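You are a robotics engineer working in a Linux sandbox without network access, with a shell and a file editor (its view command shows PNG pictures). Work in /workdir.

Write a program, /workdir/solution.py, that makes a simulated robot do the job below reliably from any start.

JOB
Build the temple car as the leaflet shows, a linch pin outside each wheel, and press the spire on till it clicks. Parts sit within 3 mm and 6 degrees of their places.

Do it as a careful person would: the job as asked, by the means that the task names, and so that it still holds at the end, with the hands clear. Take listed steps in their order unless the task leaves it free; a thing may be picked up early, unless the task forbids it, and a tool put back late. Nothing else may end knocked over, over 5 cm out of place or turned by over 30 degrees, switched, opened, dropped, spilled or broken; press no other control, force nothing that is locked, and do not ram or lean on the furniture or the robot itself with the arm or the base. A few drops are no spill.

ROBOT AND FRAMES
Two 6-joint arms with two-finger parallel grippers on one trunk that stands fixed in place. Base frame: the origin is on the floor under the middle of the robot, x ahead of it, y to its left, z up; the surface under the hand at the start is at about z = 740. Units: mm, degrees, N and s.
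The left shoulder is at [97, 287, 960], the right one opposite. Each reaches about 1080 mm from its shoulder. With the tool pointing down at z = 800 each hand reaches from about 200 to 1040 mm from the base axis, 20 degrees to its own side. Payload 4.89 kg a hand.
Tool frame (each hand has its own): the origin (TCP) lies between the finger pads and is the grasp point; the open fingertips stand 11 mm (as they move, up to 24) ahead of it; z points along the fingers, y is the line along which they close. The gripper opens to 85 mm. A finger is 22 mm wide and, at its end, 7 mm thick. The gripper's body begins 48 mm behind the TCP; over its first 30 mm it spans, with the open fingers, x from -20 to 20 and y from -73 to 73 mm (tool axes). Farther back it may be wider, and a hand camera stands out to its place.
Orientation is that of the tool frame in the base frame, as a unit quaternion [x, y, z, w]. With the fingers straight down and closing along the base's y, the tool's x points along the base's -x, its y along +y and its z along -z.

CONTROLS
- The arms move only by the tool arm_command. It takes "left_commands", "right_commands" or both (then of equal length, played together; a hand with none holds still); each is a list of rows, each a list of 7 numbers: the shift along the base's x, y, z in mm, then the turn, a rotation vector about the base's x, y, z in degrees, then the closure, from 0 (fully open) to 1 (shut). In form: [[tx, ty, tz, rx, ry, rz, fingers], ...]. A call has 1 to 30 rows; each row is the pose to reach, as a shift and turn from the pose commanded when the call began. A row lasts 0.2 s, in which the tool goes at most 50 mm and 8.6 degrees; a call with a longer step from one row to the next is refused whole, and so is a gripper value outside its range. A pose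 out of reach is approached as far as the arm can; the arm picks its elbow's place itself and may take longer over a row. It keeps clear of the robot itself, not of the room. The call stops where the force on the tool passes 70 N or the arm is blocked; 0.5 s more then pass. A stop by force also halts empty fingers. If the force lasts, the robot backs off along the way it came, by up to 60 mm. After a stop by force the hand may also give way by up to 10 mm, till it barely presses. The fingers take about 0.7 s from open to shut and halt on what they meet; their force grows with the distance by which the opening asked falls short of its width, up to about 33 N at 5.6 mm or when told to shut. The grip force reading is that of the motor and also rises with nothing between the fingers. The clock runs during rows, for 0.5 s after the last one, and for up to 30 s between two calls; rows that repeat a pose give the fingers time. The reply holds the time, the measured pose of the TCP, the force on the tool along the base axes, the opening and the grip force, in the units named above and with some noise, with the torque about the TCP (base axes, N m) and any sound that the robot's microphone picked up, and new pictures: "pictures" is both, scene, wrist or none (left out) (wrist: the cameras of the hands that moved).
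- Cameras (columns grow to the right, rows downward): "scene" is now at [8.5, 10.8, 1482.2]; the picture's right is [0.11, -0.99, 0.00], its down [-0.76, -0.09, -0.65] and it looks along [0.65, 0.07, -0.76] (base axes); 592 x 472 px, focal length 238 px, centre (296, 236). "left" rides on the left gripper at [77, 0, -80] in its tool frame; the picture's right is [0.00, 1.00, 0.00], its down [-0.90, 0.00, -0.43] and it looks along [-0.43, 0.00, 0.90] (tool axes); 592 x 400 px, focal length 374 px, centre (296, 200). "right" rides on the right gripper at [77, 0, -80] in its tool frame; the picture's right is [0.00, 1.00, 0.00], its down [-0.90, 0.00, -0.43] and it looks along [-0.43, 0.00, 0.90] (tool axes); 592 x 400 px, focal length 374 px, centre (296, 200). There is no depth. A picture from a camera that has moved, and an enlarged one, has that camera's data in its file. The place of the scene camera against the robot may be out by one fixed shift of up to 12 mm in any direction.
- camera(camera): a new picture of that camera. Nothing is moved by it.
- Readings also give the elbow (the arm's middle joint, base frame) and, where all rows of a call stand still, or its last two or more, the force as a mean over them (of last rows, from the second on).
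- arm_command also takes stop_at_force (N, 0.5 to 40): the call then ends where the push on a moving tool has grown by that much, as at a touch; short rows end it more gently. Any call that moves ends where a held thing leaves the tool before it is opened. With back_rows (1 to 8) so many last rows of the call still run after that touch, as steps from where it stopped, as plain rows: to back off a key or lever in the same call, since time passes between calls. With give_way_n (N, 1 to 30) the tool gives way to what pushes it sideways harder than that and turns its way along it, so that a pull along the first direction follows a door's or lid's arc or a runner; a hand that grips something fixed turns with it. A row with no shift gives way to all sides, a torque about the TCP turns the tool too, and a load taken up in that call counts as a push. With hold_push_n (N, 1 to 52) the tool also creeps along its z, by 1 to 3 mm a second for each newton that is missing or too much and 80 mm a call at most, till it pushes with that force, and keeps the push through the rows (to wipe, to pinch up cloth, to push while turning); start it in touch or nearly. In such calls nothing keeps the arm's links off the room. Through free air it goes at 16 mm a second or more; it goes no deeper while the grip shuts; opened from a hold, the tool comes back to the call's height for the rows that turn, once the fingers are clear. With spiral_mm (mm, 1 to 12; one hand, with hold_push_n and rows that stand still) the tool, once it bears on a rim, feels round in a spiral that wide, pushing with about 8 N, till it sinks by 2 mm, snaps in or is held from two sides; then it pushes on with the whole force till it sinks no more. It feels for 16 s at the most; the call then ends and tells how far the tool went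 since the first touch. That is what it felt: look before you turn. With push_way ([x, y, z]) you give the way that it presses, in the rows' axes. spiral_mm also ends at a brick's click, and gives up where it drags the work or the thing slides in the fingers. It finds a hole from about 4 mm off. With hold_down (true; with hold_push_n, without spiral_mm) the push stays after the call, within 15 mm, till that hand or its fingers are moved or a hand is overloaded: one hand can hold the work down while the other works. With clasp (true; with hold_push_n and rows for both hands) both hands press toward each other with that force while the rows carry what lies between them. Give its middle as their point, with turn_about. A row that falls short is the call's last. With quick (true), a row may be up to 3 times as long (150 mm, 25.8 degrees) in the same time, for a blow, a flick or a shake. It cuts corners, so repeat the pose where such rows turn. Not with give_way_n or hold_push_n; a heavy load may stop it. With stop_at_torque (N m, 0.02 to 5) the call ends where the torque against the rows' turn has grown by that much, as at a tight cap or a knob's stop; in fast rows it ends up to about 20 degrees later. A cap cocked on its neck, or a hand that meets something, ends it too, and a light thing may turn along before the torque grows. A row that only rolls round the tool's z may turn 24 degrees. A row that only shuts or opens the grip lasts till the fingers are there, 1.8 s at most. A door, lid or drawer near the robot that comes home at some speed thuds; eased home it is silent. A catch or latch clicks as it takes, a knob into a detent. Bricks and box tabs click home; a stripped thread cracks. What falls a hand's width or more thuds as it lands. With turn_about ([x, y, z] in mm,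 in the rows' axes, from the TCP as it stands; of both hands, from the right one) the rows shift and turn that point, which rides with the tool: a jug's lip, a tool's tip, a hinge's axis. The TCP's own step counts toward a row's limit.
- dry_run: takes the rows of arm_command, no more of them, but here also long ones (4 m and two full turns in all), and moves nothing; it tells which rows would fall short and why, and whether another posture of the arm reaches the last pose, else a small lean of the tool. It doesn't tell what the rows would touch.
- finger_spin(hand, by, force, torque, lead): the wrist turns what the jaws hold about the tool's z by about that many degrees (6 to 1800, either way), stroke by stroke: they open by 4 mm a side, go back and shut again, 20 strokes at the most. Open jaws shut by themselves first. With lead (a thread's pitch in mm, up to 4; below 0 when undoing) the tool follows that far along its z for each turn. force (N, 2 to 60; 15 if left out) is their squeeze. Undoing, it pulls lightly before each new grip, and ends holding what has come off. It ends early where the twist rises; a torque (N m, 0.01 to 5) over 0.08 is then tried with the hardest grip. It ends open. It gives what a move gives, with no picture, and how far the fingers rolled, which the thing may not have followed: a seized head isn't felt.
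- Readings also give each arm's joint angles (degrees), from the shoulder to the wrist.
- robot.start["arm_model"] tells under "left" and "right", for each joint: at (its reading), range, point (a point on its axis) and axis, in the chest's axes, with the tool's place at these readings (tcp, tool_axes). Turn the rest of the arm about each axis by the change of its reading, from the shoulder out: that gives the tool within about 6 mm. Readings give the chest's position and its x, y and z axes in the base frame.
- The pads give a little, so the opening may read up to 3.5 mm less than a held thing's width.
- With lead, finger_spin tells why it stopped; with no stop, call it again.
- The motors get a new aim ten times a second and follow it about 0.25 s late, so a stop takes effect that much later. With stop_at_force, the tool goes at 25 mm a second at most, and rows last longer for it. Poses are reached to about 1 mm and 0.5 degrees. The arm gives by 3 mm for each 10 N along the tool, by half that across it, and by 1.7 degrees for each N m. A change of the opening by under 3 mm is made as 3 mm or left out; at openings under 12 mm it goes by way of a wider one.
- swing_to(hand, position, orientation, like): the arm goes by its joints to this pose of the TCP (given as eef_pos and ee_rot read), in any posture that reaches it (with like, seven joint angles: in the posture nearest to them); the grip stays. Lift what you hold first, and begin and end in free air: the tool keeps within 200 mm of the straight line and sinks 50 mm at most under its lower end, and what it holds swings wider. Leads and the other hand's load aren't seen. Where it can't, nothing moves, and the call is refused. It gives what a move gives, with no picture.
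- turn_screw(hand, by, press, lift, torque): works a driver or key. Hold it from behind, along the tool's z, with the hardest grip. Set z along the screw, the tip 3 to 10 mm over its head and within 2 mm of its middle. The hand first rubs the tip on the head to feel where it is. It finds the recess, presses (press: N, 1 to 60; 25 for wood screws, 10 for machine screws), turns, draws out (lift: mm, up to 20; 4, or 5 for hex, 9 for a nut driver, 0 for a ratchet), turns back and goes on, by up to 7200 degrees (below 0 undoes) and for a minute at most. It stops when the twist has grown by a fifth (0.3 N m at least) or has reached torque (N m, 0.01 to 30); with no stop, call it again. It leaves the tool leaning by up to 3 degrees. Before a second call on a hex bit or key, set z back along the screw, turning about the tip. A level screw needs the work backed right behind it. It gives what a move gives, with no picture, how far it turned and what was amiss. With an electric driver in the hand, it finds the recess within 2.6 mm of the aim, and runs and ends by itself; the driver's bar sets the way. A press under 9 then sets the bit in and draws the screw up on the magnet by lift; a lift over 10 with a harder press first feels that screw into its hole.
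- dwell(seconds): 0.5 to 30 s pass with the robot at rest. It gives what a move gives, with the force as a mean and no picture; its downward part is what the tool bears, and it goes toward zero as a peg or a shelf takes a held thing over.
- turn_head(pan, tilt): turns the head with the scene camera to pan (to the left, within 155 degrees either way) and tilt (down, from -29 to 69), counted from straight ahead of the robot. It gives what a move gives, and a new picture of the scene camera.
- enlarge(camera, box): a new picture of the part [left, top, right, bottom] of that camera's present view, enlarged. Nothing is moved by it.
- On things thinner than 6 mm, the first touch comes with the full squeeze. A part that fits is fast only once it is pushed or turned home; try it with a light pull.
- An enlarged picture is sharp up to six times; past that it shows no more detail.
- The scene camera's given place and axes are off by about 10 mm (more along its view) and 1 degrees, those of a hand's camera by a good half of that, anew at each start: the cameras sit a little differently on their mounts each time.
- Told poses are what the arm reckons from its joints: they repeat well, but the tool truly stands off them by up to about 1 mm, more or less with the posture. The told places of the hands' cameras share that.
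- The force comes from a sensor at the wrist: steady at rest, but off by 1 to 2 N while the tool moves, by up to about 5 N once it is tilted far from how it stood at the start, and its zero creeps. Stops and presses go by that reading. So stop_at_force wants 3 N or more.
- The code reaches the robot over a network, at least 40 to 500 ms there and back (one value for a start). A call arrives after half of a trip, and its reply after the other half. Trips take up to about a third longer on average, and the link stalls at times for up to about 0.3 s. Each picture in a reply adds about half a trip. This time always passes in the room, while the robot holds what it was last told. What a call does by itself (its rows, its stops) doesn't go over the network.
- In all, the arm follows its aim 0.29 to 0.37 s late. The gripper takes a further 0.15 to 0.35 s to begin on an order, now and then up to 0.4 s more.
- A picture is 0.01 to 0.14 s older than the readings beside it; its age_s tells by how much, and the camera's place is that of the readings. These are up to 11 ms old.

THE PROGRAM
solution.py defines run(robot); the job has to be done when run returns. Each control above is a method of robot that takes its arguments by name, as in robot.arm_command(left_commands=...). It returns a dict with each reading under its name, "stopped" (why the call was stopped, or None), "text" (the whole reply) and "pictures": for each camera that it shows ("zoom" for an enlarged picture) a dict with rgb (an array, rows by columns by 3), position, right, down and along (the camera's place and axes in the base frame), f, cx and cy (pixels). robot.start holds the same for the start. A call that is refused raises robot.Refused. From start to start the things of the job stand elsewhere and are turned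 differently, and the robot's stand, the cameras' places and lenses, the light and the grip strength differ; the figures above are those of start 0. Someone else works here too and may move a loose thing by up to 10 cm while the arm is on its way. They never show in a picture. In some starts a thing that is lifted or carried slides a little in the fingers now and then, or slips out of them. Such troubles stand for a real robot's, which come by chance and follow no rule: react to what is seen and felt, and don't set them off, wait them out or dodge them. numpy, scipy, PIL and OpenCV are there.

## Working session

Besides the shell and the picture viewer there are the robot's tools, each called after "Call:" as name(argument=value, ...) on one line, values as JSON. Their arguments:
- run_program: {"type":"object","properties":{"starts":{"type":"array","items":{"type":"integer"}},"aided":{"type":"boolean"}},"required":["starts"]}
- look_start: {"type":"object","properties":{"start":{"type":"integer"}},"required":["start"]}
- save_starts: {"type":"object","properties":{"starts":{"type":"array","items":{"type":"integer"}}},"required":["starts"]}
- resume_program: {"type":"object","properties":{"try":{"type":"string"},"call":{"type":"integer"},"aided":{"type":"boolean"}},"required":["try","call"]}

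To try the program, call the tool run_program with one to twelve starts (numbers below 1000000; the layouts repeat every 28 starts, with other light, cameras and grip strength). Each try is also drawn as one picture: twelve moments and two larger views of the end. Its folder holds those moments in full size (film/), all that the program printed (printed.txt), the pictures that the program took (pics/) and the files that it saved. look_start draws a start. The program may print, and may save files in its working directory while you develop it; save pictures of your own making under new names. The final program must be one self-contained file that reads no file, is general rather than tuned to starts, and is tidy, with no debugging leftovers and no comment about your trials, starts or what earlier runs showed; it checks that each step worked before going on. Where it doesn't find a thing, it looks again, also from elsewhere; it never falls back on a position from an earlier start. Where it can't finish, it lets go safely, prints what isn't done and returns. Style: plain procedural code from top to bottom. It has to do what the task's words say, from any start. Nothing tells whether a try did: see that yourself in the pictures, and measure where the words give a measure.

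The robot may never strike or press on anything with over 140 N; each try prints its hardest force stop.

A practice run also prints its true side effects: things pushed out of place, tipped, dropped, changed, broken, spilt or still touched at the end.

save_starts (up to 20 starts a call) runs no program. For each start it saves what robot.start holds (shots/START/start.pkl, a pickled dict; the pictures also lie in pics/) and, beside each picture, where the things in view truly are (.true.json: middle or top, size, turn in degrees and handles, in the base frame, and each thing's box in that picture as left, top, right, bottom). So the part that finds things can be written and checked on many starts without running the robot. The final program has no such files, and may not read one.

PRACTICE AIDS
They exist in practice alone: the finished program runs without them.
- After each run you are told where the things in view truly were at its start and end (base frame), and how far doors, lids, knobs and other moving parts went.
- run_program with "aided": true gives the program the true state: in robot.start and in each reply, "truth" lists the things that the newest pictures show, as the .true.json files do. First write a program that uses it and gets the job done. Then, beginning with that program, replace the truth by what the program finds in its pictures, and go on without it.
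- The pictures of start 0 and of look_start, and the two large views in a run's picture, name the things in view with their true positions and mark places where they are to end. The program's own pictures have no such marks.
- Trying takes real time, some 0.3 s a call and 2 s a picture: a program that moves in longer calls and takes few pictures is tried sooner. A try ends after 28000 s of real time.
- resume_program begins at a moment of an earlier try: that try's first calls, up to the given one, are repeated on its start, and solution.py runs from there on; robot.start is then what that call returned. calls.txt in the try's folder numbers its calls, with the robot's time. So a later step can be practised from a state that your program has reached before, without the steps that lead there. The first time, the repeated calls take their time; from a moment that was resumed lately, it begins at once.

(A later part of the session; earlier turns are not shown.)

```bash
cd /workdir; ls dev dev/src runs shots; wc -l dev/src/*.py; cat dev/src/00_head.py dev/src/10_geometry.py dev/src/20_parts.py
```

```text
dev:
base0.py
base1.py
build.py
dims.py
dims2.py
lg.py
sol.py
src
t1.py
t2.py
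t3.py

dev/src:
00_head.py
10_geometry.py
20_parts.py
30_vision.py
40_arms.py

runs:
002_start1
003_start1
004_start1
005_start1
006_start1

shots:
0
1
10
11
12
13
2
3
4
5
6
7
8
9
   21 dev/src/00_head.py
  230 dev/src/10_geometry.py
   64 dev/src/20_parts.py
  202 dev/src/30_vision.py
  136 dev/src/40_arms.py
  653 total
"""Builds the toy temple car of the leaflet: wheels, linch pins, urn, pillars, canopy, roof tiers, spire."""

from types import SimpleNamespace

import cv2
import numpy as np
from scipy import ndimage
from scipy.optimize import least_squares
from scipy.spatial import cKDTree
from scipy.spatial.transform import Rotation

X, Y, Z = np.eye(3)
RED, GREEN, GOLD, WOOD, CREAM, DARK, PLAIN, HOLE = range(8)


class Bag(SimpleNamespace):
    """A record that equals only itself."""
    __eq__ = object.__eq__
    __ne__ = object.__ne__
    __hash__ = object.__hash__

# ---------------------------------------------------------------- poses

def unit(v):
    v = np.asarray(v, float)
    return v / np.linalg.norm(v)


def pose(R=None, p=(0, 0, 0)):
    T = np.eye(4)
    if R is not None:
        T[:3, :3] = R
    T[:3, 3] = p
    return T


def shift(x, y=None, z=None):
    return pose(None, x if y is None else (x, y, z))


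def turn(axis, degrees):
    x, y, z = {'x': X, 'y': Y, 'z': Z}[axis] if isinstance(axis, str) else unit(axis)
    K = np.array([[0, -z, y], [z, 0, -x], [-y, x, 0]])
    a = np.radians(degrees)
    return pose(np.eye(3) + np.sin(a) * K + (1 - np.cos(a)) * K @ K)


def inverse(T):
    return pose(T[:3, :3].T, -T[:3, :3].T @ T[:3, 3])


def apply(T, points):
    return np.asarray(points, float) @ T[:3, :3].T + T[:3, 3]


def about(point, T):
    """The turn T, made about a point."""
    return shift(point) @ T @ shift(-np.asarray(point))


def rotation_vector(R):
    return Rotation.from_matrix(R[:3, :3]).as_rotvec()


def rotation(vector):
    return pose(Rotation.from_rotvec(vector).as_matrix())


def angle(a, b):
    return np.degrees(np.arccos(np.clip(unit(a) @ unit(b), -1, 1)))


def swing(a, b):
    """The shortest turn that takes direction a to direction b."""
    axis = np.cross(a, b)
    if np.linalg.norm(axis) < 1e-9:
        axis = np.cross(a, X if abs(unit(a)[0]) < 0.9 else Y)
    return turn(axis, angle(a, b))


def heading(v):
    return np.degrees(np.arctan2(v[1], v[0]))


def wrap(degrees):
    return (degrees + 180) % 360 - 180


def downward(yaw, lean=0, roll=0):
    """Fingers down, the camera's side facing yaw; a lean above 0 raises the camera."""
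    return turn('z', yaw) @ turn('x', 180) @ turn('y', lean) @ turn('x', roll)


# ---------------------------------------------------------------- solids

def lathe(*rows, place=None):
    """A turned solid from rows (radius, height, colour up to the next row)."""
    return Bag(T=np.eye(4) if place is None else place, line=np.array([r[:2] for r in rows], float),
               colours=np.array([r[2] for r in rows[:-1]]))


def block(x, y, z, colour):
    return np.array([x[0], y[0], z[0], x[1], y[1], z[1], colour], float)


def spot(centre, radius, colour):
    """The mouth of an upright hole."""
    return np.array([*centre, radius, colour], float)


def solid(lathes=(), blocks=(), spots=()):
    shape = Bag(lathes=list(lathes), blocks=np.array(blocks).reshape(-1, 7),
                spots=np.array(spots).reshape(-1, 5))
    shape.skin = skin_points(shape, 2.5)
    shape.centre = (shape.skin.min(0) + shape.skin.max(0)) / 2
    shape.radius = np.linalg.norm(shape.skin - shape.centre, axis=1).max() + 0.5
    shape.creases = crease_points(shape)
    return shape


def ring(radius, z, spacing):
    a = np.linspace(0, 2 * np.pi, max(8, int(2 * np.pi * radius / spacing)), endpoint=False)
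    return (np.c_[radius * np.cos(a), radius * np.sin(a), np.full(len(a), z)],
            np.c_[-np.sin(a), np.cos(a), np.zeros(len(a))])


def skin_points(shape, spacing):
    points = []
    for body in shape.lathes:
        for a, b in zip(body.line[:-1], body.line[1:]):
            for s in np.linspace(0, 1, int(np.linalg.norm(b - a) / spacing) + 1, endpoint=False):
                points.append(apply(body.T, ring(*(a + s * (b - a)), spacing)[0]))
        points.append(apply(body.T, ring(*body.line[-1], spacing)[0]))
    for b in shape.blocks:
        step = max(spacing, np.max(b[3:6] - b[:3]) / 45)
        ticks = [np.linspace(b[k], b[k + 3], int((b[k + 3] - b[k]) / step) + 2) for k in range(3)]
        for k in range(3):
            face = [t[[0, -1]] if j == k else t for j, t in enumerate(ticks)]
            points.append(np.stack(np.meshgrid(*face), -1).reshape(-1, 3))
    return np.concatenate(points)


def crease_points(shape):
    """Points and tangents along all edges that stay in place as the view changes."""
    points, tangents = [], []
    for body in shape.lathes:
        for radius, z in body.line:
            if radius > 1:
                p, t = ring(radius, z, 1.0 + radius / 25)
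                points.append(apply(body.T, p))
                tangents.append(t @ body.T[:3, :3].T)
    for b in shape.blocks:
        for k in range(3):
            length = b[k + 3] - b[k]
            along = np.arange(b[k] + 1.5, b[k + 3] - 1, 2 + length / 80)
            for i in (0, 3):
                for j in (0, 3):
                    p = np.zeros((len(along), 3))
                    p[:, k], p[:, (k + 1) % 3], p[:, (k + 2) % 3] = along, b[(k + 1) % 3 + i], b[(k + 2) % 3 + j]
                    points.append(p)
                    tangents.append(np.tile(np.eye(3)[k], (len(p), 1)))
    for x, y, z, radius, _ in shape.spots:
        p, t = ring(radius, z, 1.2)
        eye = np.array([x, y, z + 1e4])
        rays = p + (x, y, 0) - eye
        rays /= np.linalg.norm(rays, axis=1, keepdims=True)
        points.append(eye + cast(shape, np.eye(4), eye, rays)[0][:, None] * rays)
        tangents.append(t)
    return np.concatenate(points), np.concatenate(tangents)


def outline_points(shape, eye):
    """Edge points and tangents: the creases, and the flanks of round faces as seen from the eye."""
    points, tangents = [shape.creases[0]], [shape.creases[1]]
    for body in shape.lathes:
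        e = apply(inverse(body.T), eye)
        far, bearing = np.hypot(e[0], e[1]) + 1e-9, np.arctan2(e[1], e[0])
        for (r0, z0), (r1, z1) in zip(body.line[:-1], body.line[1:]):
            if abs(z1 - z0) < 0.3:
                continue
            cosine = (r0 - (r1 - r0) / (z1 - z0) * (z0 - e[2])) / far
            if abs(cosine) >= 1:
                continue
            count = max(1, round(np.hypot(r1 - r0, z1 - z0) / 1.2))
            s = (np.arange(count)[:, None] + 0.5) / count
            for a in (bearing + np.arccos(cosine), bearing - np.arccos(cosine)):
                p0 = np.array([r0 * np.cos(a), r0 * np.sin(a), z0])
                p1 = np.array([r1 * np.cos(a), r1 * np.sin(a), z1])
                points.append(apply(body.T, p0 + s * (p1 - p0)))
                tangents.append(np.tile(body.T[:3, :3] @ unit(p1 - p0), (count, 1)))
    return np.concatenate(points), np.concatenate(tangents)


def cast_lathe(body, eye, rays):
    to_local = inverse(body.T)
    o, d = apply(to_local, eye), rays @ to_local[:3, :3].T
    start = -(d @ o)
    o = o + start[:, None] * d
    (r0, z0), (r1, z1) = body.line[:-1].T, body.line[1:].T
    z1 = np.where(np.abs(z1 - z0) < 1e-3, z0 + 1e-3, z1)
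    slope = (r1 - r0) / (z1 - z0)
    a, b = r0 + slope * (o[:, 2:] - z0), slope * d[:, 2:]
    A = (d[:, :2] ** 2).sum(1)[:, None] - b * b
    B = (o[:, :2] * d[:, :2]).sum(1)[:, None] - a * b
    C = (o[:, :2] ** 2).sum(1)[:, None] - a * a
    best = np.full(a.shape, np.inf)
    with np.errstate(invalid='ignore', divide='ignore'):
        root = np.sqrt(B * B - A * C)
        for t in ((-B - root) / A, (-B + root) / A):
            z = o[:, 2:] + t * d[:, 2:]
            best = np.where(((z - z0) * (z - z1) <= 0) & (t < best), t, best)
    return best.min(1) + start, body.colours[best.argmin(1)]


def cast_blocks(blocks, eye, rays):
    d = np.where(np.abs(rays) < 1e-9, 1e-9, rays)[:, None]
    t0, t1 = (blocks[:, :3] - eye) / d, (blocks[:, 3:6] - eye) / d
    enter, leave = np.minimum(t0, t1).max(2), np.maximum(t0, t1).min(2)
    t = np.where((enter <= leave) & (enter > 0), enter, np.inf)
    return t.min(1), blocks[t.argmin(1), 6].astype(int)


def cast(shape, T, eye, rays):
    """Distance to the shape at pose T along each unit ray, and the colour that the ray meets."""
    eye, rays = apply(inverse(T), eye), rays @ T[:3, :3]
    depth, colour = np.full(len(rays), np.inf), np.full(len(rays), PLAIN)
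    to_centre = shape.centre - eye
    along = rays @ to_centre
    near = np.flatnonzero((to_centre @ to_centre - along ** 2 < shape.radius ** 2) & (along > -shape.radius))
    if not len(near):
        return depth, colour
    hits = [cast_lathe(body, eye, rays[near]) for body in shape.lathes]
    if len(shape.blocks):
        hits.append(cast_blocks(shape.blocks, eye, rays[near]))
    for t, c in hits:
        first = (t < depth[near]) & (t > 0)
        depth[near[first]], colour[near[first]] = t[first], c[first]
    met = np.flatnonzero(np.isfinite(depth))
    p = eye + depth[met, None] * rays[met]
    for x, y, z, radius, c in shape.spots:
        colour[met[(np.hypot(p[:, 0] - x, p[:, 1] - y) < radius) & (np.abs(p[:, 2] - z) < 0.9)]] = c
    return depth, colour


def cast_all(things, eye, rays):
    depth, colour = np.full(len(rays), np.inf), np.full(len(rays), PLAIN)
    for thing in things:
        t, c = cast(thing.shape, thing.T, eye, rays)
        first = t < depth
        depth[first], colour[first] = t[first], c[first]
    return depth, colour
# ---------------------------------------------------------------- the kit, in mm, each part standing on z = 0

DECK = 78.0
SIDE = 45.0
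AXLE_HEIGHT, AXLE_OFFSET, AXLE_END, PIN_PLACE = 32.3, 46.0, 88.0, 75.6
POST = 31.0
PEG = 10.0
DRUM, TIER, MAST = 26.0, 24.0, 110.3
CORNERS = [(1, 1), (1, -1), (-1, 1), (-1, -1)]


def tier_shape(rim, band, collar, colour):
    return solid([lathe((5.8, 0, colour), (rim, 0, CREAM), (rim, 3, CREAM), (band, 4.6, colour),
                        (collar, 13.4, colour), (collar, 17.2, CREAM), (collar, 20.3, colour),
                        (collar, TIER, colour), (5.8, TIER, HOLE), (5.8, 0, HOLE))])


def kit_shapes():
    axle = [(0, -AXLE_END, WOOD), (5, -AXLE_END, WOOD), (7, 2.5 - AXLE_END, WOOD),
            (7, AXLE_END - 2.5, WOOD), (5, AXLE_END, WOOD), (0, AXLE_END, WOOD)]
    wide = (-SIDE, SIDE)
    return {
        'body': solid(
            [lathe(*axle, place=shift(0, s * AXLE_OFFSET, AXLE_HEIGHT) @ turn('y', 90)) for s in (1, -1)],
            [block(wide, (-81, 81), (66, DECK), RED), block(wide, (-74, 74), (54.5, 66), GOLD),
             block(wide, (-67, 67), (42.5, 54.5), GREEN), block(wide, (-60, 60), (18, 42.5), DARK),
             block((-40, 40), (-55, 55), (0, 18), DARK)],
            [spot((a * POST, b * POST, DECK), 5, HOLE) for a, b in CORNERS] + [spot((0, 0, DECK), 12.5, HOLE)]
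            + [spot((a * PIN_PLACE, b * AXLE_OFFSET, AXLE_HEIGHT + 6.7), 3, HOLE) for a, b in CORNERS]),
        'wheel': solid([lathe(
            (7.6, -10, CREAM), (9, -11, GOLD), (11, -10, GOLD), (11, -6, GREEN), (16, -6, GOLD), (23, -6, RED),
            (28, -6, RED), (29, -5, RED), (29, 5, RED), (28, 6, RED), (23, 6, GOLD), (16, 6, GREEN),
            (11, 6, GOLD), (11, 10, GOLD), (9, 11, CREAM), (7.6, 10, HOLE), (7.6, -10, HOLE))]),
        'pin': solid([lathe((0, 0, WOOD), (1.2, 0, WOOD), (2.35, 3, WOOD), (2.35, 19, GREEN), (5, 19, GREEN),
                            (5.9, 20, GREEN), (5.9, 32, GREEN), (4, 35, GREEN), (0, 35, GREEN))]),
        'urn': solid([lathe((0, 0, GOLD), (12, 0, GOLD), (12, 12, GOLD), (10, 13, GOLD), (13.5, 17, GOLD),
                            (16, 24, GOLD), (14, 31, GOLD), (7, 36, GOLD), (11, 39, GOLD), (6, 41, GOLD),
                            (7, 44, GOLD), (1, 51, GOLD), (0, 51, GOLD))]),
        'pillar': solid([lathe(
            (0, 0, CREAM), (3, 0, CREAM), (4.5, 2, CREAM), (4.5, 10, GOLD), (8, 10, GOLD), (8, 16, GOLD),
            (6, 18.5, GOLD), (7.8, 22.3, GREEN), (6.2, 26.5, GREEN), (6.6, 38.2, GOLD), (7.8, 41.2, RED),
            (7.8, 49.2, GOLD), (6.6, 52.2, GREEN), (6.2, 63.5, GREEN), (7.8, 67.7, GOLD), (6, 71.5, GOLD),
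            (8, 74, GOLD), (8, 80, RED), (4.5, 80, CREAM), (4.5, 88, CREAM), (3, 90, CREAM), (0, 90, CREAM))]),
        'canopy': solid(
            [lathe((25, 10, RED), (25, DRUM, RED), (5, DRUM, WOOD), (5, MAST - 3, WOOD), (3, MAST, WOOD),
                   (0, MAST, WOOD))],
            [block((-47, 47), (-47, 47), (0, 10), GOLD)],
            [spot((a * POST, b * POST, 10), 5.6, HOLE) for a, b in CORNERS]),
        'green tier': tier_shape(46, 42, 26, GREEN),
        'red tier': tier_shape(37, 33.5, 20, RED),
        'yellow tier': tier_shape(28, 25, 14, GOLD),
        'spire': solid([lathe((0, 12, HOLE), (5.2, 12, HOLE), (5.2, 2, GOLD), (7, 0, GOLD), (11, 0, GOLD),
                              (11, 14, GOLD), (8, 14, GOLD), (12, 19, GOLD), (11.5, 24, GOLD), (4, 29, GOLD),
                              (7, 32, GOLD), (3, 35.7, GOLD), (0.5, 46, GOLD), (0, 46, GOLD))]),
        'pillar rack': solid([], [block((-45, 45), (-13, 13), (0, 12), WOOD)]),
        'pin rack': solid([], [block((-38, 38), (-12, 12), (0, 21), WOOD)],
                          [spot((s * 25.5, 0, 21), 3, HOLE) for s in (1, -1)]),
        'wheel rack': solid([], [block((-21, 21), (7, 13), (0, 8), WOOD), block((-21, 21), (-13, -7), (0, 8), WOOD),
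                                 block((20, 26), (-7, 7), (0, 5), WOOD), block((-26, -20), (-7, 7), (0, 5), WOOD)]),
        'leaflet': solid([], [block((0, 3), (-215, 215), (0, 325), CREAM)]),
    }


SHAPES = kit_shapes()
```

```bash
cd /workdir; cat dev/src/30_vision.py dev/src/40_arms.py; cat dev/build.py dev/sol.py dev/lg.py dev/t1.py
```

```text
# ---------------------------------------------------------------- pictures

def make_view(picture, fix, balance):
    """A picture with its camera pose, corrected by the calibration `fix`."""
    told = pose(np.array([picture['right'], picture['down'], picture['along']], float).T, picture['position'])
    u, _, vt = np.linalg.svd(told[:3, :3])
    told[:3, :3] = u @ vt
    return Bag(rgb=np.asarray(picture['rgb']), told=told, T=told @ fix, balance=balance, colours=None, fingers=[],
               f=float(picture['f']), c=np.array([picture['cx'], picture['cy']], float))


def project(view, points):
    p = (np.asarray(points, float) - view.T[:3, 3]) @ view.T[:3, :3]
    return view.c + view.f * p[..., :2] / np.maximum(p[..., 2:], 1.0)


def rays_of(view, pixels):
    d = np.concatenate([(pixels - view.c) / view.f, np.ones((len(pixels), 1))], 1) @ view.T[:3, :3].T
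    return d / np.linalg.norm(d, axis=1, keepdims=True)


def on_level(view, pixels, z):
    d = rays_of(view, np.atleast_2d(np.asarray(pixels, float)))
    return view.T[:3, 3] + d * (z - view.T[2, 3]) / d[:, 2:]


def inside(view, pixels, margin=0):
    height, width = view.rgb.shape[:2]
    return ((pixels >= margin) & (pixels <= (width - margin, height - margin))).all(-1)


def sample(image, pixels):
    q = (pixels - 0.5).astype(np.float32)
    return cv2.remap(image, q[..., 0], q[..., 1], cv2.INTER_LINEAR, borderMode=cv2.BORDER_REPLICATE)


def ramp(x, a, b):
    return np.clip((x - a) / (b - a), 0, 1)


def grey_balance(rgb):
    """Channel gains that make the table top, the commonest pale colour, a neutral grey."""
    p = rgb[::4, ::4].reshape(-1, 3).astype(np.float32) + 1
    p = p[(p.min(1) > 50) & (p.max(1) < 235) & (p.min(1) > 0.72 * p.max(1))]
    if len(p) < 200:
        return np.ones(3, np.float32)
    return 1 / np.median(p / p.mean(1, keepdims=True), axis=0)


def colours_of(view):
    """For each colour class a map of how well each pixel fits it, from 0 to 1."""
    if view.colours is None:
        view.smooth = cv2.GaussianBlur(view.rgb.astype(np.float32) * (view.balance / 255), (0, 0), 0.7)
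        hue, saturation, value = cv2.split(cv2.cvtColor(view.smooth, cv2.COLOR_RGB2HSV))
        hue = np.where(hue > 270, hue - 360, hue)
        s = saturation * value / (value + 0.07)
        warm = ramp(hue, 12, 22) * ramp(hue, 70, 55)
        plain = ramp(s, 0.22, 0.1)
        grey = np.median(value[plain > 0.9]) if (plain > 0.9).sum() > 500 else 0.5
        bright = ramp(value / grey, 1.05, 1.35)
        maps = np.zeros((8,) + hue.shape, np.float32)
        maps[RED] = ramp(hue, -40, -25) * ramp(hue, 22, 12) * ramp(s, 0.16, 0.36)
        maps[GREEN] = ramp(hue, 65, 90) * ramp(hue, 190, 170) * ramp(s, 0.12, 0.3)
        maps[GOLD] = warm * ramp(s, 0.38, 0.58)
        maps[WOOD] = warm * ramp(s, 0.1, 0.24) * ramp(s, 0.72, 0.55)
        maps[CREAM] = np.maximum(warm * ramp(s, 0.07, 0.16), bright) * ramp(s, 0.5, 0.33)
        maps[DARK] = ramp(value / grey, 0.6, 0.3)
        maps[PLAIN] = plain
        view.colours = maps
    return view.colours


# ---------------------------------------------------------------- fitting a shape to the edges in pictures

def visible_edges(view, thing, others):
    """Edge points of a thing that show in the view, with the colours to expect on both sides."""
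    eye = view.T[:3, 3]
    points, tangents = outline_points(thing.shape, apply(inverse(thing.T), eye))
    world = apply(thing.T, points)
    pixels = project(view, world)
    along = project(view, world + 0.1 * tangents @ thing.T[:3, :3].T) - pixels
    length = np.linalg.norm(along, axis=1)
    far = np.linalg.norm(world - eye, axis=1)
    keep = inside(view, pixels, 4) & (length > 0.015 * view.f / far)
    points, pixels, far = points[keep], pixels[keep], far[keep]
    normals = along[keep][:, ::-1] * (1, -1) / length[keep, None]

    def sides(things, offset):
        both = np.concatenate([pixels - offset[:, None] * normals, pixels + offset[:, None] * normals])
        depth, colour = cast_all(things, eye, rays_of(view, both))
        return depth.reshape(2, -1) - far, colour.reshape(2, -1)

    depth, colour = sides([thing], 0.02 * view.f / far)
    keep = (np.abs(depth.min(0)) < 1.8) & (colour[0] != colour[1])
    points, pixels, normals, far, own = points[keep], pixels[keep], normals[keep], far[keep], colour[:, keep]
    owned = np.abs(depth[:, keep]) < 1.8
    depth, colour = sides([thing] + list(others) + view.fingers, np.maximum(1.5, 0.4 * view.f / far))
    keep = (depth.min(0) > -5) & (colour[0] != colour[1]) & ((colour == own) | ~owned).all(0)
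    return Bag(points=points[keep], normals=normals[keep], colour=colour[:, keep], owned=owned[:, keep])


def match_edges(view, edges, T, reach):
    """Looks along each edge's normal, up to `reach` mm, for the expected change of colour."""
    world = apply(T, edges.points)
    pixels = project(view, world)
    scale = view.f / np.linalg.norm(world.mean(0) - view.T[:3, 3])
    step = max(0.7, reach * scale / 16)
    half, flank = int(np.ceil(max(reach * scale, 2.5) / step)), int(np.clip(0.9 * scale / step, 3, 6))
    offsets = np.arange(-half - 2 * flank, half + 2 * flank + 1) * step
    line = pixels[:, None] + offsets[None, :, None] * edges.normals[:, None]
    aside = edges.normals[:, None, ::-1] * (1, -1)
    maps = colours_of(view)
    rgb = sum(sample(view.smooth, line + k * aside) for k in (-1, 0, 1)) / 3
    fits = np.stack([sample(m, line) for m in maps])
    rows = np.arange(len(pixels))
    value = rgb.max(2)
    fits[HOLE] = ramp(value / (value.max(1, keepdims=True) + 1e-3), 0.95, 0.6)
    own = [fits[edges.colour[k], rows] * edges.owned[k][:, None] for k in (0, 1)]
    total = np.pad(np.cumsum(own[1] - own[0], 1), ((0, 0), (1, 0)))
    middle = np.arange(2 * flank, 2 * flank + 2 * half + 1)
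    score = (total[:, middle + flank + 1] - total[:, middle + 1] - total[:, middle] + total[:, middle - flank]) / flank
    score /= np.maximum(1, edges.owned.sum(0) * 0.7)[:, None]
    best = middle[(score * np.exp(-0.35 * (offsets[middle] / offsets[middle[-1]]) ** 2)).argmax(1)]
    strength = score[rows, best - middle[0]]
    window = rgb[rows[:, None], best[:, None] + np.arange(-flank - 1, flank + 2)]
    contrast = window[:, -2:].mean(1) - window[:, :2].mean(1)
    rise = np.maximum(((window[:, 2:] - window[:, :-2]) * contrast[:, None]).sum(2), 0)
    rise = np.maximum(rise - 0.4 * rise.max(1, keepdims=True), 0) + 1e-9
    found = offsets[best] + step * (rise * np.arange(-flank, flank + 1)).sum(1) / rise.sum(1)
    target = pixels + found[:, None] * edges.normals
    weight = ramp(strength, 0.2, 0.55) * ramp(np.linalg.norm(contrast, axis=1), 0.03, 0.1) * inside(view, target, 2)
    return target, weight


def edge_terms(view, edges, T, target, pivot):
    """Distances (mm) of the edges from their matches, and their change with a small shift and turn."""
    world = apply(T, edges.points)
    local = apply(inverse(view.T), world)
    error = ((project(view, world) - target) * edges.normals).sum(1) * local[:, 2] / view.f
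    push = np.c_[edges.normals, -(edges.normals * local[:, :2]).sum(1) / local[:, 2]] @ view.T[:3, :3].T
    return error, np.c_[push, np.cross(world - pivot, push)]


def stiffness(shifts, turns, axes=np.eye(3)):
    """Prior weights for a pose that is known to within these mm and degrees along the given axes."""
    K = np.zeros((6, 6))
    K[:3, :3] = axes @ np.diag(np.asarray(shifts, float) ** -2) @ axes.T
    K[3:, 3:] = axes @ np.diag(np.radians(turns) ** -2.0) @ axes.T
    return K


def robust(error, weight, reach):
    return weight * np.maximum(1 - (error / max(0.7, reach)) ** 2, 0) ** 2 / max(0.4, 0.4 * reach) ** 2


def fit(thing, views, prior, others=(), reaches=(6, 3, 1.5, 0.8)):
    """The pose near thing.T that fits the views best, with the share of its edges found there."""
    trial = Bag(shape=thing.shape, T=thing.T.copy(), share=0.0, count=0, certainty=np.zeros((6, 6)))
    home = apply(thing.T, thing.shape.centre)
    for reach in reaches:
        seen = [(view, visible_edges(view, trial, others)) for view in views]
        seen = [(view, edges) for view, edges in seen if len(edges.points) > 5]
        if not seen:
            trial.share, trial.count = 0.0, 0
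            break
        for _ in range(2):
            matches = [match_edges(view, edges, trial.T, reach) for view, edges in seen]
            weight = np.concatenate([w for _, w in matches])
            for _ in range(4):
                pivot = apply(trial.T, thing.shape.centre)
                terms = [edge_terms(v, e, trial.T, m[0], pivot) for (v, e), m in zip(seen, matches)]
                error, J = (np.concatenate(t) for t in zip(*terms))
                w = robust(error, weight, reach * 1.2)
                away = np.r_[pivot - home, rotation_vector(trial.T @ inverse(thing.T))]
                trial.certainty = J.T @ (J * w[:, None])
                d = -np.linalg.solve(trial.certainty + prior, J.T @ (w * error) + prior @ away)
                trial.T = shift(d[:3]) @ about(pivot, rotation(d[3:])) @ trial.T
        grain = np.concatenate([np.full(len(e.points), np.linalg.norm(home - v.T[:3, 3]) / v.f) for v, e in seen])
        trial.share, trial.count = float(np.mean((weight > 0.3) & (np.abs(error) < 0.5 + grain))), len(error)
    return trial


def solve_mount(views, fits, T):
    """The camera correction and the body's level pose that best reconcile the fits of single views."""
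    centre = SHAPES['body'].centre
    posture = np.diag([0.35 ** 2] * 3 + [np.radians(0.08) ** 2] * 3)
    seen = [inverse(view.T) @ found.T for view, found in zip(views, fits)]
    weights = [np.linalg.cholesky(np.linalg.inv(np.linalg.inv(found.certainty + 1e-3 * np.eye(6)) + posture)).T
               for found in fits]

    def unpack(x):
        return shift(x[:3]) @ rotation(x[3:6]), shift(x[6:9]) @ about(T[:3, 3], turn('z', x[9])) @ T

    def errors(x):
        fix, body = unpack(x)
        out = [x[:3] / 6, x[3:6] / np.radians(0.8)]
        for view, M, W in zip(views, seen, weights):
            there = view.told @ fix @ M
            out.append(W @ np.r_[apply(there, centre) - apply(body, centre), rotation_vector(there @ inverse(body))])
        return np.concatenate(out)

    return unpack(least_squares(errors, np.zeros(10), loss='soft_l1', f_scale=2, x_scale='jac').x)
# ---------------------------------------------------------------- the arms' reach and the room that they take

HANDS = ('left', 'right')
SHOULDER = np.array([60.0, 420.0, 960.0])
UPPER_ARM, FOREARM, WRIST_OFFSET, WRIST_LINK, TOOL_LENGTH = 425.0, 392.2, 133.5, 100.0, 242.0
JOINT_LOW = np.array([-120, -70, 14, -20, 25, -169])
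JOINT_HIGH = np.array([120, 100, 155, 205, 155, 169])
MIRROR = np.diag([1.0, -1.0, 1.0, 1.0])
FULL_OPENING = 85.2
CAMERA = pose(np.array([[0, 1, 0], [-0.903, 0, -0.43], [-0.43, 0, 0.903]]).T, (77, 0, -80))


def other(hand):
    return 'right' if hand == 'left' else 'left'


def side(hand):
    return 1 if hand == 'left' else -1


def solve_arm(hand, T):
    """Joint angles and the points from elbow to wrist for a tool pose, or None out of reach."""
    if hand == 'right':
        T = MIRROR @ T @ MIRROR
    x, z = T[:3, 0], T[:3, 2]
    wrist = T[:3, 3] - TOOL_LENGTH * z - SHOULDER
    radius = np.hypot(wrist[0], wrist[1])
    if radius < 2 * WRIST_OFFSET:
        return None
    bearing = np.arctan2(wrist[1], wrist[0]) + np.arcsin(WRIST_OFFSET / radius)
    out, across = np.array([np.cos(bearing), np.sin(bearing), 0]), np.array([-np.sin(bearing), np.cos(bearing), 0])
    if abs(z @ across) > 0.99:
        return None
    link = unit(np.array([-z[2] * across[1], z[2] * across[0], z[0] * across[1] - z[1] * across[0]]))
    knee = wrist - WRIST_LINK * link
    far, high = knee @ out, knee[2]
    cosine = (far ** 2 + high ** 2 - UPPER_ARM ** 2 - FOREARM ** 2) / (2 * UPPER_ARM * FOREARM)
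    if abs(cosine) > 1:
        return None
    bend = np.arccos(cosine)
    lift = np.arctan2(far, high) - np.arctan2(FOREARM * np.sin(bend), UPPER_ARM + FOREARM * cosine)
    joints = np.degrees([-bearing, lift, bend, lift + bend + np.pi / 2 - np.arctan2(link @ out, link[2]),
                         np.pi / 2 + np.arcsin(z @ across), np.arctan2(-link @ T[:3, 1], -link @ x)])
    elbow = UPPER_ARM * (np.sin(lift) * out + np.cos(lift) * Z)
    points = SHOULDER + np.array([elbow, knee + WRIST_OFFSET * across, knee, wrist, wrist + 70 * z])
    return Bag(joints=joints, points=points * (1, side(hand), 1))


def reaches(hand, T, spare=0):
    arm = solve_arm(hand, T)
    return arm is not None and (arm.joints > JOINT_LOW + spare).all() and (arm.joints < JOINT_HIGH - spare).all()


def tool_axes(hand, joints):
    """The tool's orientation at these joint angles."""
    q = joints
    T = turn('z', -q[0]) @ turn('y', q[1] + q[2] - q[3]) @ turn('x', q[4] - 90) @ turn('z', q[5]) @ downward(180)
    return (T if hand == 'left' else MIRROR @ T @ MIRROR)[:3, :3]


def fingertip(width):
    """How far the fingertips stand ahead of the TCP at an opening."""
    return float(np.interp(width, [0, 12, 30, 42, 57, 72, 85], [24, 24.4, 23.7, 22.3, 19.6, 15.7, 11.2]))


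def finger_blocks(width, opening=None):
    """The fingers in tool axes, over their whole stroke from `width` to `opening`."""
    inner, outer = width / 2, (opening or width) / 2
    front, back = fingertip(width), fingertip(opening or width)
    blocks = []
    for s in (1, -1):
        blocks += [block((-11, 11), sorted((s * inner, s * (outer + 7))), (back - 38, front), DARK),
                   block((-8, 8), sorted((s * (inner + 6), s * (outer + 13.5))), (back - 45, front - 6), DARK),
                   block((-14.5, 14.5), sorted((s * inner, s * (outer + 14))), (back - 59, front - 38), DARK),
                   block((-13, 13), sorted((s * inner, s * (outer + 33))), (back - 59, front - 44), DARK)]
    return np.array(blocks)


def hand_blocks(width, opening=None):
    linkage = 67 + (opening or width) / 9
    return np.r_[finger_blocks(width, opening), [
        block((-20, 20), (-linkage, linkage), (-100, -48), DARK),
        block((-20, 20), (6, linkage), (-48, fingertip(width) - 58), DARK),
        block((-20, 20), (-linkage, -6), (-48, fingertip(width) - 58), DARK),
        block((-39, 39), (-39, 39), (-200, -98), DARK),
        block((-58, -30), (-20, 20), (-126, -83), DARK),
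        block((38, 100), (-19, 19), (-130, -81), DARK)]]


def block_corners(blocks):
    return blocks[:, [[i, j, k] for i in (0, 3) for j in (1, 4) for k in (2, 5)]].reshape(-1, 3)


def block_gap(blocks, points):
    """The least distance between blocks and points in the same axes."""
    low, high = blocks[:, :3].min(0) - 40, blocks[:, 3:6].max(0) + 40
    p = points[((points > low) & (points < high)).all(1)][:, None]
    if not len(p):
        return 40.0
    d = np.maximum(np.maximum(blocks[:, :3] - p, p - blocks[:, 3:6]), 0)
    return min(40.0, float(np.sqrt(np.einsum('ijk,ijk->ij', d, d).min())))


def arm_gap(hand, T, points):
    """The least distance of forearm and wrist from the table and from points."""
    arm = solve_arm(hand, T)
    if arm is None:
        return -100.0
    gap = arm.points[:, 2].min() - S.table.z
    points = points[points[:, 2] > arm.points[:, 2].min() - 110]
    for a, b in zip(arm.points[:-1], arm.points[1:]):
        if len(points):
            s = np.clip((points - a) @ (b - a) / ((b - a) @ (b - a)), 0, 1)
            gap = min(gap, np.linalg.norm(points - a - s[:, None] * (b - a), axis=1).min())
    return gap - 62


def cloud(things, near=None, within=330):
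    """Surface points of the things, as far as they lie near a place."""
    points = np.concatenate([apply(t.T, t.shape.skin) for t in things] + [np.zeros((0, 3))])
    return points if near is None else points[np.linalg.norm(points - near, axis=1) < within]


def hand_cloud(hand, T, width):
    """Points on a hand and its wrist, as an obstacle for the other one."""
    points = apply(T, skin_points(Bag(lathes=[], blocks=hand_blocks(width)), 4))
    joints = solve_arm(hand, T).points
    ball = np.array([(i, j, k) for i in (-1, 0, 1) for j in (-1, 0, 1) for k in (-1, 0, 1) if i or j or k], float)
    ball *= 45 / np.linalg.norm(ball, axis=1, keepdims=True)
    along = np.concatenate([np.linspace(a, b, 8) for a, b in zip(joints[:-1], joints[1:])])
    return np.r_[points, (along[:, None] + ball).reshape(-1, 3)]


def thinned(points, cell=7.0):
    keys = np.floor(points / cell).astype(np.int64) @ np.array([1, 1 << 12, 1 << 24])
    return points[np.unique(keys, return_index=True)[1]]
import sys,glob,os
def source(skip=()):
    fs=[f for f in sorted(glob.glob('/workdir/dev/src/*.py')) if os.path.basename(f)[:2] not in skip]
    return '\n\n'.join(open(f).read().strip('\n')+'\n' for f in fs)
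if __name__=='__main__':
    s=source()
    for extra in sys.argv[1:]: s+='\n\n'+open(extra).read()
    open('/workdir/solution.py','w').write(s)
    print(len(s.splitlines()),'lines')
import build, pickle
exec(compile(build.source(),'/workdir/tmp/src_all.py','exec'))
open('/workdir/tmp/src_all.py','w').write(build.source())
from lg import load, sheet
def overlay(view,things,others=(),match=0,scale=1,crop=None):
    im=np.ascontiguousarray(view.rgb.copy()); off=np.zeros(2)
    if crop is not None:
        px=np.concatenate([project(view,apply(t.T,t.shape.skin)) for t in things]); lo=np.maximum(px.min(0)-8,0).astype(int); hi=np.minimum(px.max(0)+8,im.shape[1::-1]).astype(int)
        if (hi-lo).min()>4: im=im[lo[1]:hi[1],lo[0]:hi[0]]; off=lo
        scale=min(crop[0]/im.shape[1],crop[1]/im.shape[0])
    if scale!=1: im=cv2.resize(im,None,fx=scale,fy=scale,interpolation=cv2.INTER_CUBIC)
    for t in things:
        e=visible_edges(view,t,[o for o in list(things)+list(others) if o is not t])
        if not len(e.points): continue
        px=project(view,apply(t.T,e.points))
        for p in px: cv2.circle(im,tuple(int(v) for v in ((p-off)*scale-0.5)*16),16,(0,255,255),-1,cv2.LINE_AA,4)
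        if match:
            q,w=match_edges(view,e,t.T,match)
            for p,k in zip(q,w):
                if k>0.3: cv2.circle(im,tuple(int(v) for v in ((p-off)*scale-0.5)*16),14,(255,0,255),-1,cv2.LINE_AA,4)
    return im
def classimg(view):
    m=colours_of(view); pal=np.array([[255,0,0],[0,200,0],[255,200,0],[0,120,255],[255,255,255]],np.float32)
    k=m[:5].argmax(0); return (pal[k]*m[:5].max(0)[...,None]).astype(np.uint8)
import pickle, cv2, numpy as np
def load(run): return pickle.load(open(f'/workdir/runs/{run}/log.pkl','rb'))
def sheet(ims,out,cols=2,scale=1.0,labels=None):
    h=max(i.shape[0] for i in ims); w=max(i.shape[1] for i in ims)
    rows=(len(ims)+cols-1)//cols
    M=np.zeros((rows*h,cols*w,3),np.uint8)
    for k,i in enumerate(ims):
        M[(k//cols)*h:(k//cols)*h+i.shape[0],(k%cols)*w:(k%cols)*w+i.shape[1]]=i[:,:,::-1]
    if scale!=1: M=cv2.resize(M,None,fx=scale,fy=scale,interpolation=cv2.INTER_AREA if scale<1 else cv2.INTER_CUBIC)
    if labels:
        for k,l in enumerate(labels): cv2.putText(M,str(l),(int((k%cols)*w*scale)+4,int((k//cols)*h*scale)+14),0,0.45,(255,255,0),1)
    cv2.imwrite(out,M)
def proj(p,P):
    P=np.asarray(P,float)-np.asarray(p['position'])
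    z=P@np.asarray(p['along'])
    return np.stack([p['cx']+p['f']*(P@np.asarray(p['right']))/z, p['cy']+p['f']*(P@np.asarray(p['down']))/z],-1)
def rect(p,O,U,V,ur,vr,s,grid=10,gamma=1.0):
    u=np.arange(ur[0],ur[1],1/s); v=np.arange(vr[0],vr[1],1/s)
    P=np.asarray(O)+u[None,:,None]*np.asarray(U)+v[:,None,None]*np.asarray(V)
    q=proj(p,P).astype(np.float32)-0.5
    im=cv2.remap(np.ascontiguousarray(p['rgb']),q[...,0],q[...,1],cv2.INTER_CUBIC)
    im=(255*(im/255.)**gamma).astype(np.uint8)
    o=im.copy()
    for a in range(int(np.ceil(ur[0]/grid))*grid,int(ur[1]),grid):
        x=int(round((a-ur[0])*s)); cv2.line(o,(x,0),(x,im.shape[0]),(0,255,255),1)
    for a in range(int(np.ceil(vr[0]/grid))*grid,int(vr[1]),grid):
        y=int(round((a-vr[0])*s)); cv2.line(o,(0,y),(im.shape[1],y),(0,255,255),1)
    im=cv2.addWeighted(im,0.75,o,0.25,0)
    k=max(1,int(np.ceil(32/(grid*s))))*grid
    for a in range(int(np.ceil(ur[0]/k))*k,int(ur[1]),k): cv2.putText(im,str(a),(int((a-ur[0])*s),10),0,0.35,(255,255,0),1)
    for a in range(int(np.ceil(vr[0]/k))*k,int(vr[1]),k): cv2.putText(im,str(a),(0,int((a-vr[0])*s)),0,0.35,(255,255,0),1)
    return im
from scipy.spatial.transform import Rotation as Rot
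def corr(p,d):
    M=np.array([p['right'],p['down'],p['along']]); q=dict(p)
    q['position']=np.array(p['position'])+M.T@d[:3]; M=Rot.from_rotvec(d[3:]).as_matrix()@M
    q['right'],q['down'],q['along']=M; return q
def cal1(e):
    x=np.load('/workdir/tmp/cal1.npy'); return corr(e['pic'],x[:6] if e['h']=='right' else x[6:12])
from sol import *
import time
x=np.load('/workdir/tmp/cal1.npy')
def fixof(d): return shift(d[:3])@rotation(-d[3:])
FIX={"right":shift(-3.46,4.96+0.5,6.65+1.1)@rotation(np.radians([0.1,0.28,-0.05])),"left":shift(1.16,-0.79-0.3,2.12-0.6)@rotation(np.radians([0.14,-0.72,0.16]))}
def V(e,bal=None): return make_view(e['pic'],FIX[e['h']],BAL[e['h']])
L4={e['tag']:e for e in load('004_start1')}; L6={e['tag']:e for e in load('006_start1')}
BAL={'right':grey_balance(L4['body']['pic']['rgb']),'left':grey_balance(L4['rack']['pic']['rgb'])}
free=stiffness([20,20,20],[20,20,20]); flat=stiffness([20,20,3],[.5,.5,20])
def T(name,T): return Bag(shape=SHAPES[name],T=T)
if __name__=='__main__':
    ims=[]
    for tag,name,T0,pr in [('bodyz','body',shift(669,11,740)@turn('z',-92),flat),('body2z','body',shift(669,11,740)@turn('z',-92),flat),('body3z','body',shift(669,11,740)@turn('z',-92),flat),
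        ('wheel2z','wheel',shift(539,-131,768.5)@turn('z',-118)@turn('y',90),free),('pinz','pin',shift(631,-108,746)@turn('z',21)@turn('y',90)@shift(0,0,-17.5),flat),
        ('urnz','urn',shift(818,171,740),flat),('canopyz','canopy',shift(802,410,740)@turn('z',-88),flat),('redz','red tier',shift(554,479,740),flat),
        ('greenz','green tier',shift(611,-427,740),flat),('yellowz','yellow tier',shift(847,-366,740),flat),('spirez','spire',shift(696,-151,752)@turn('z',-69)@turn('y',85)@shift(0,0,-23),flat),('pillarz','pillar',shift(530,-280,742),flat)]:
        v=V(L4[tag]); t=T(name,T0); t0=time.time(); t.T,s=fit(t,[v],pr)
        print(tag,np.round(apply(t.T,t.shape.centre),2),np.round(t.T[:3,2],3),round(heading(t.T[:3,0]),2),round(s,2),round(time.time()-t0,2))
        ims.append(overlay(v,[t],crop=(640,440)))
    sheet(ims[:6],'../tmp/a.png'); sheet(ims[6:],'../tmp/b.png')
```

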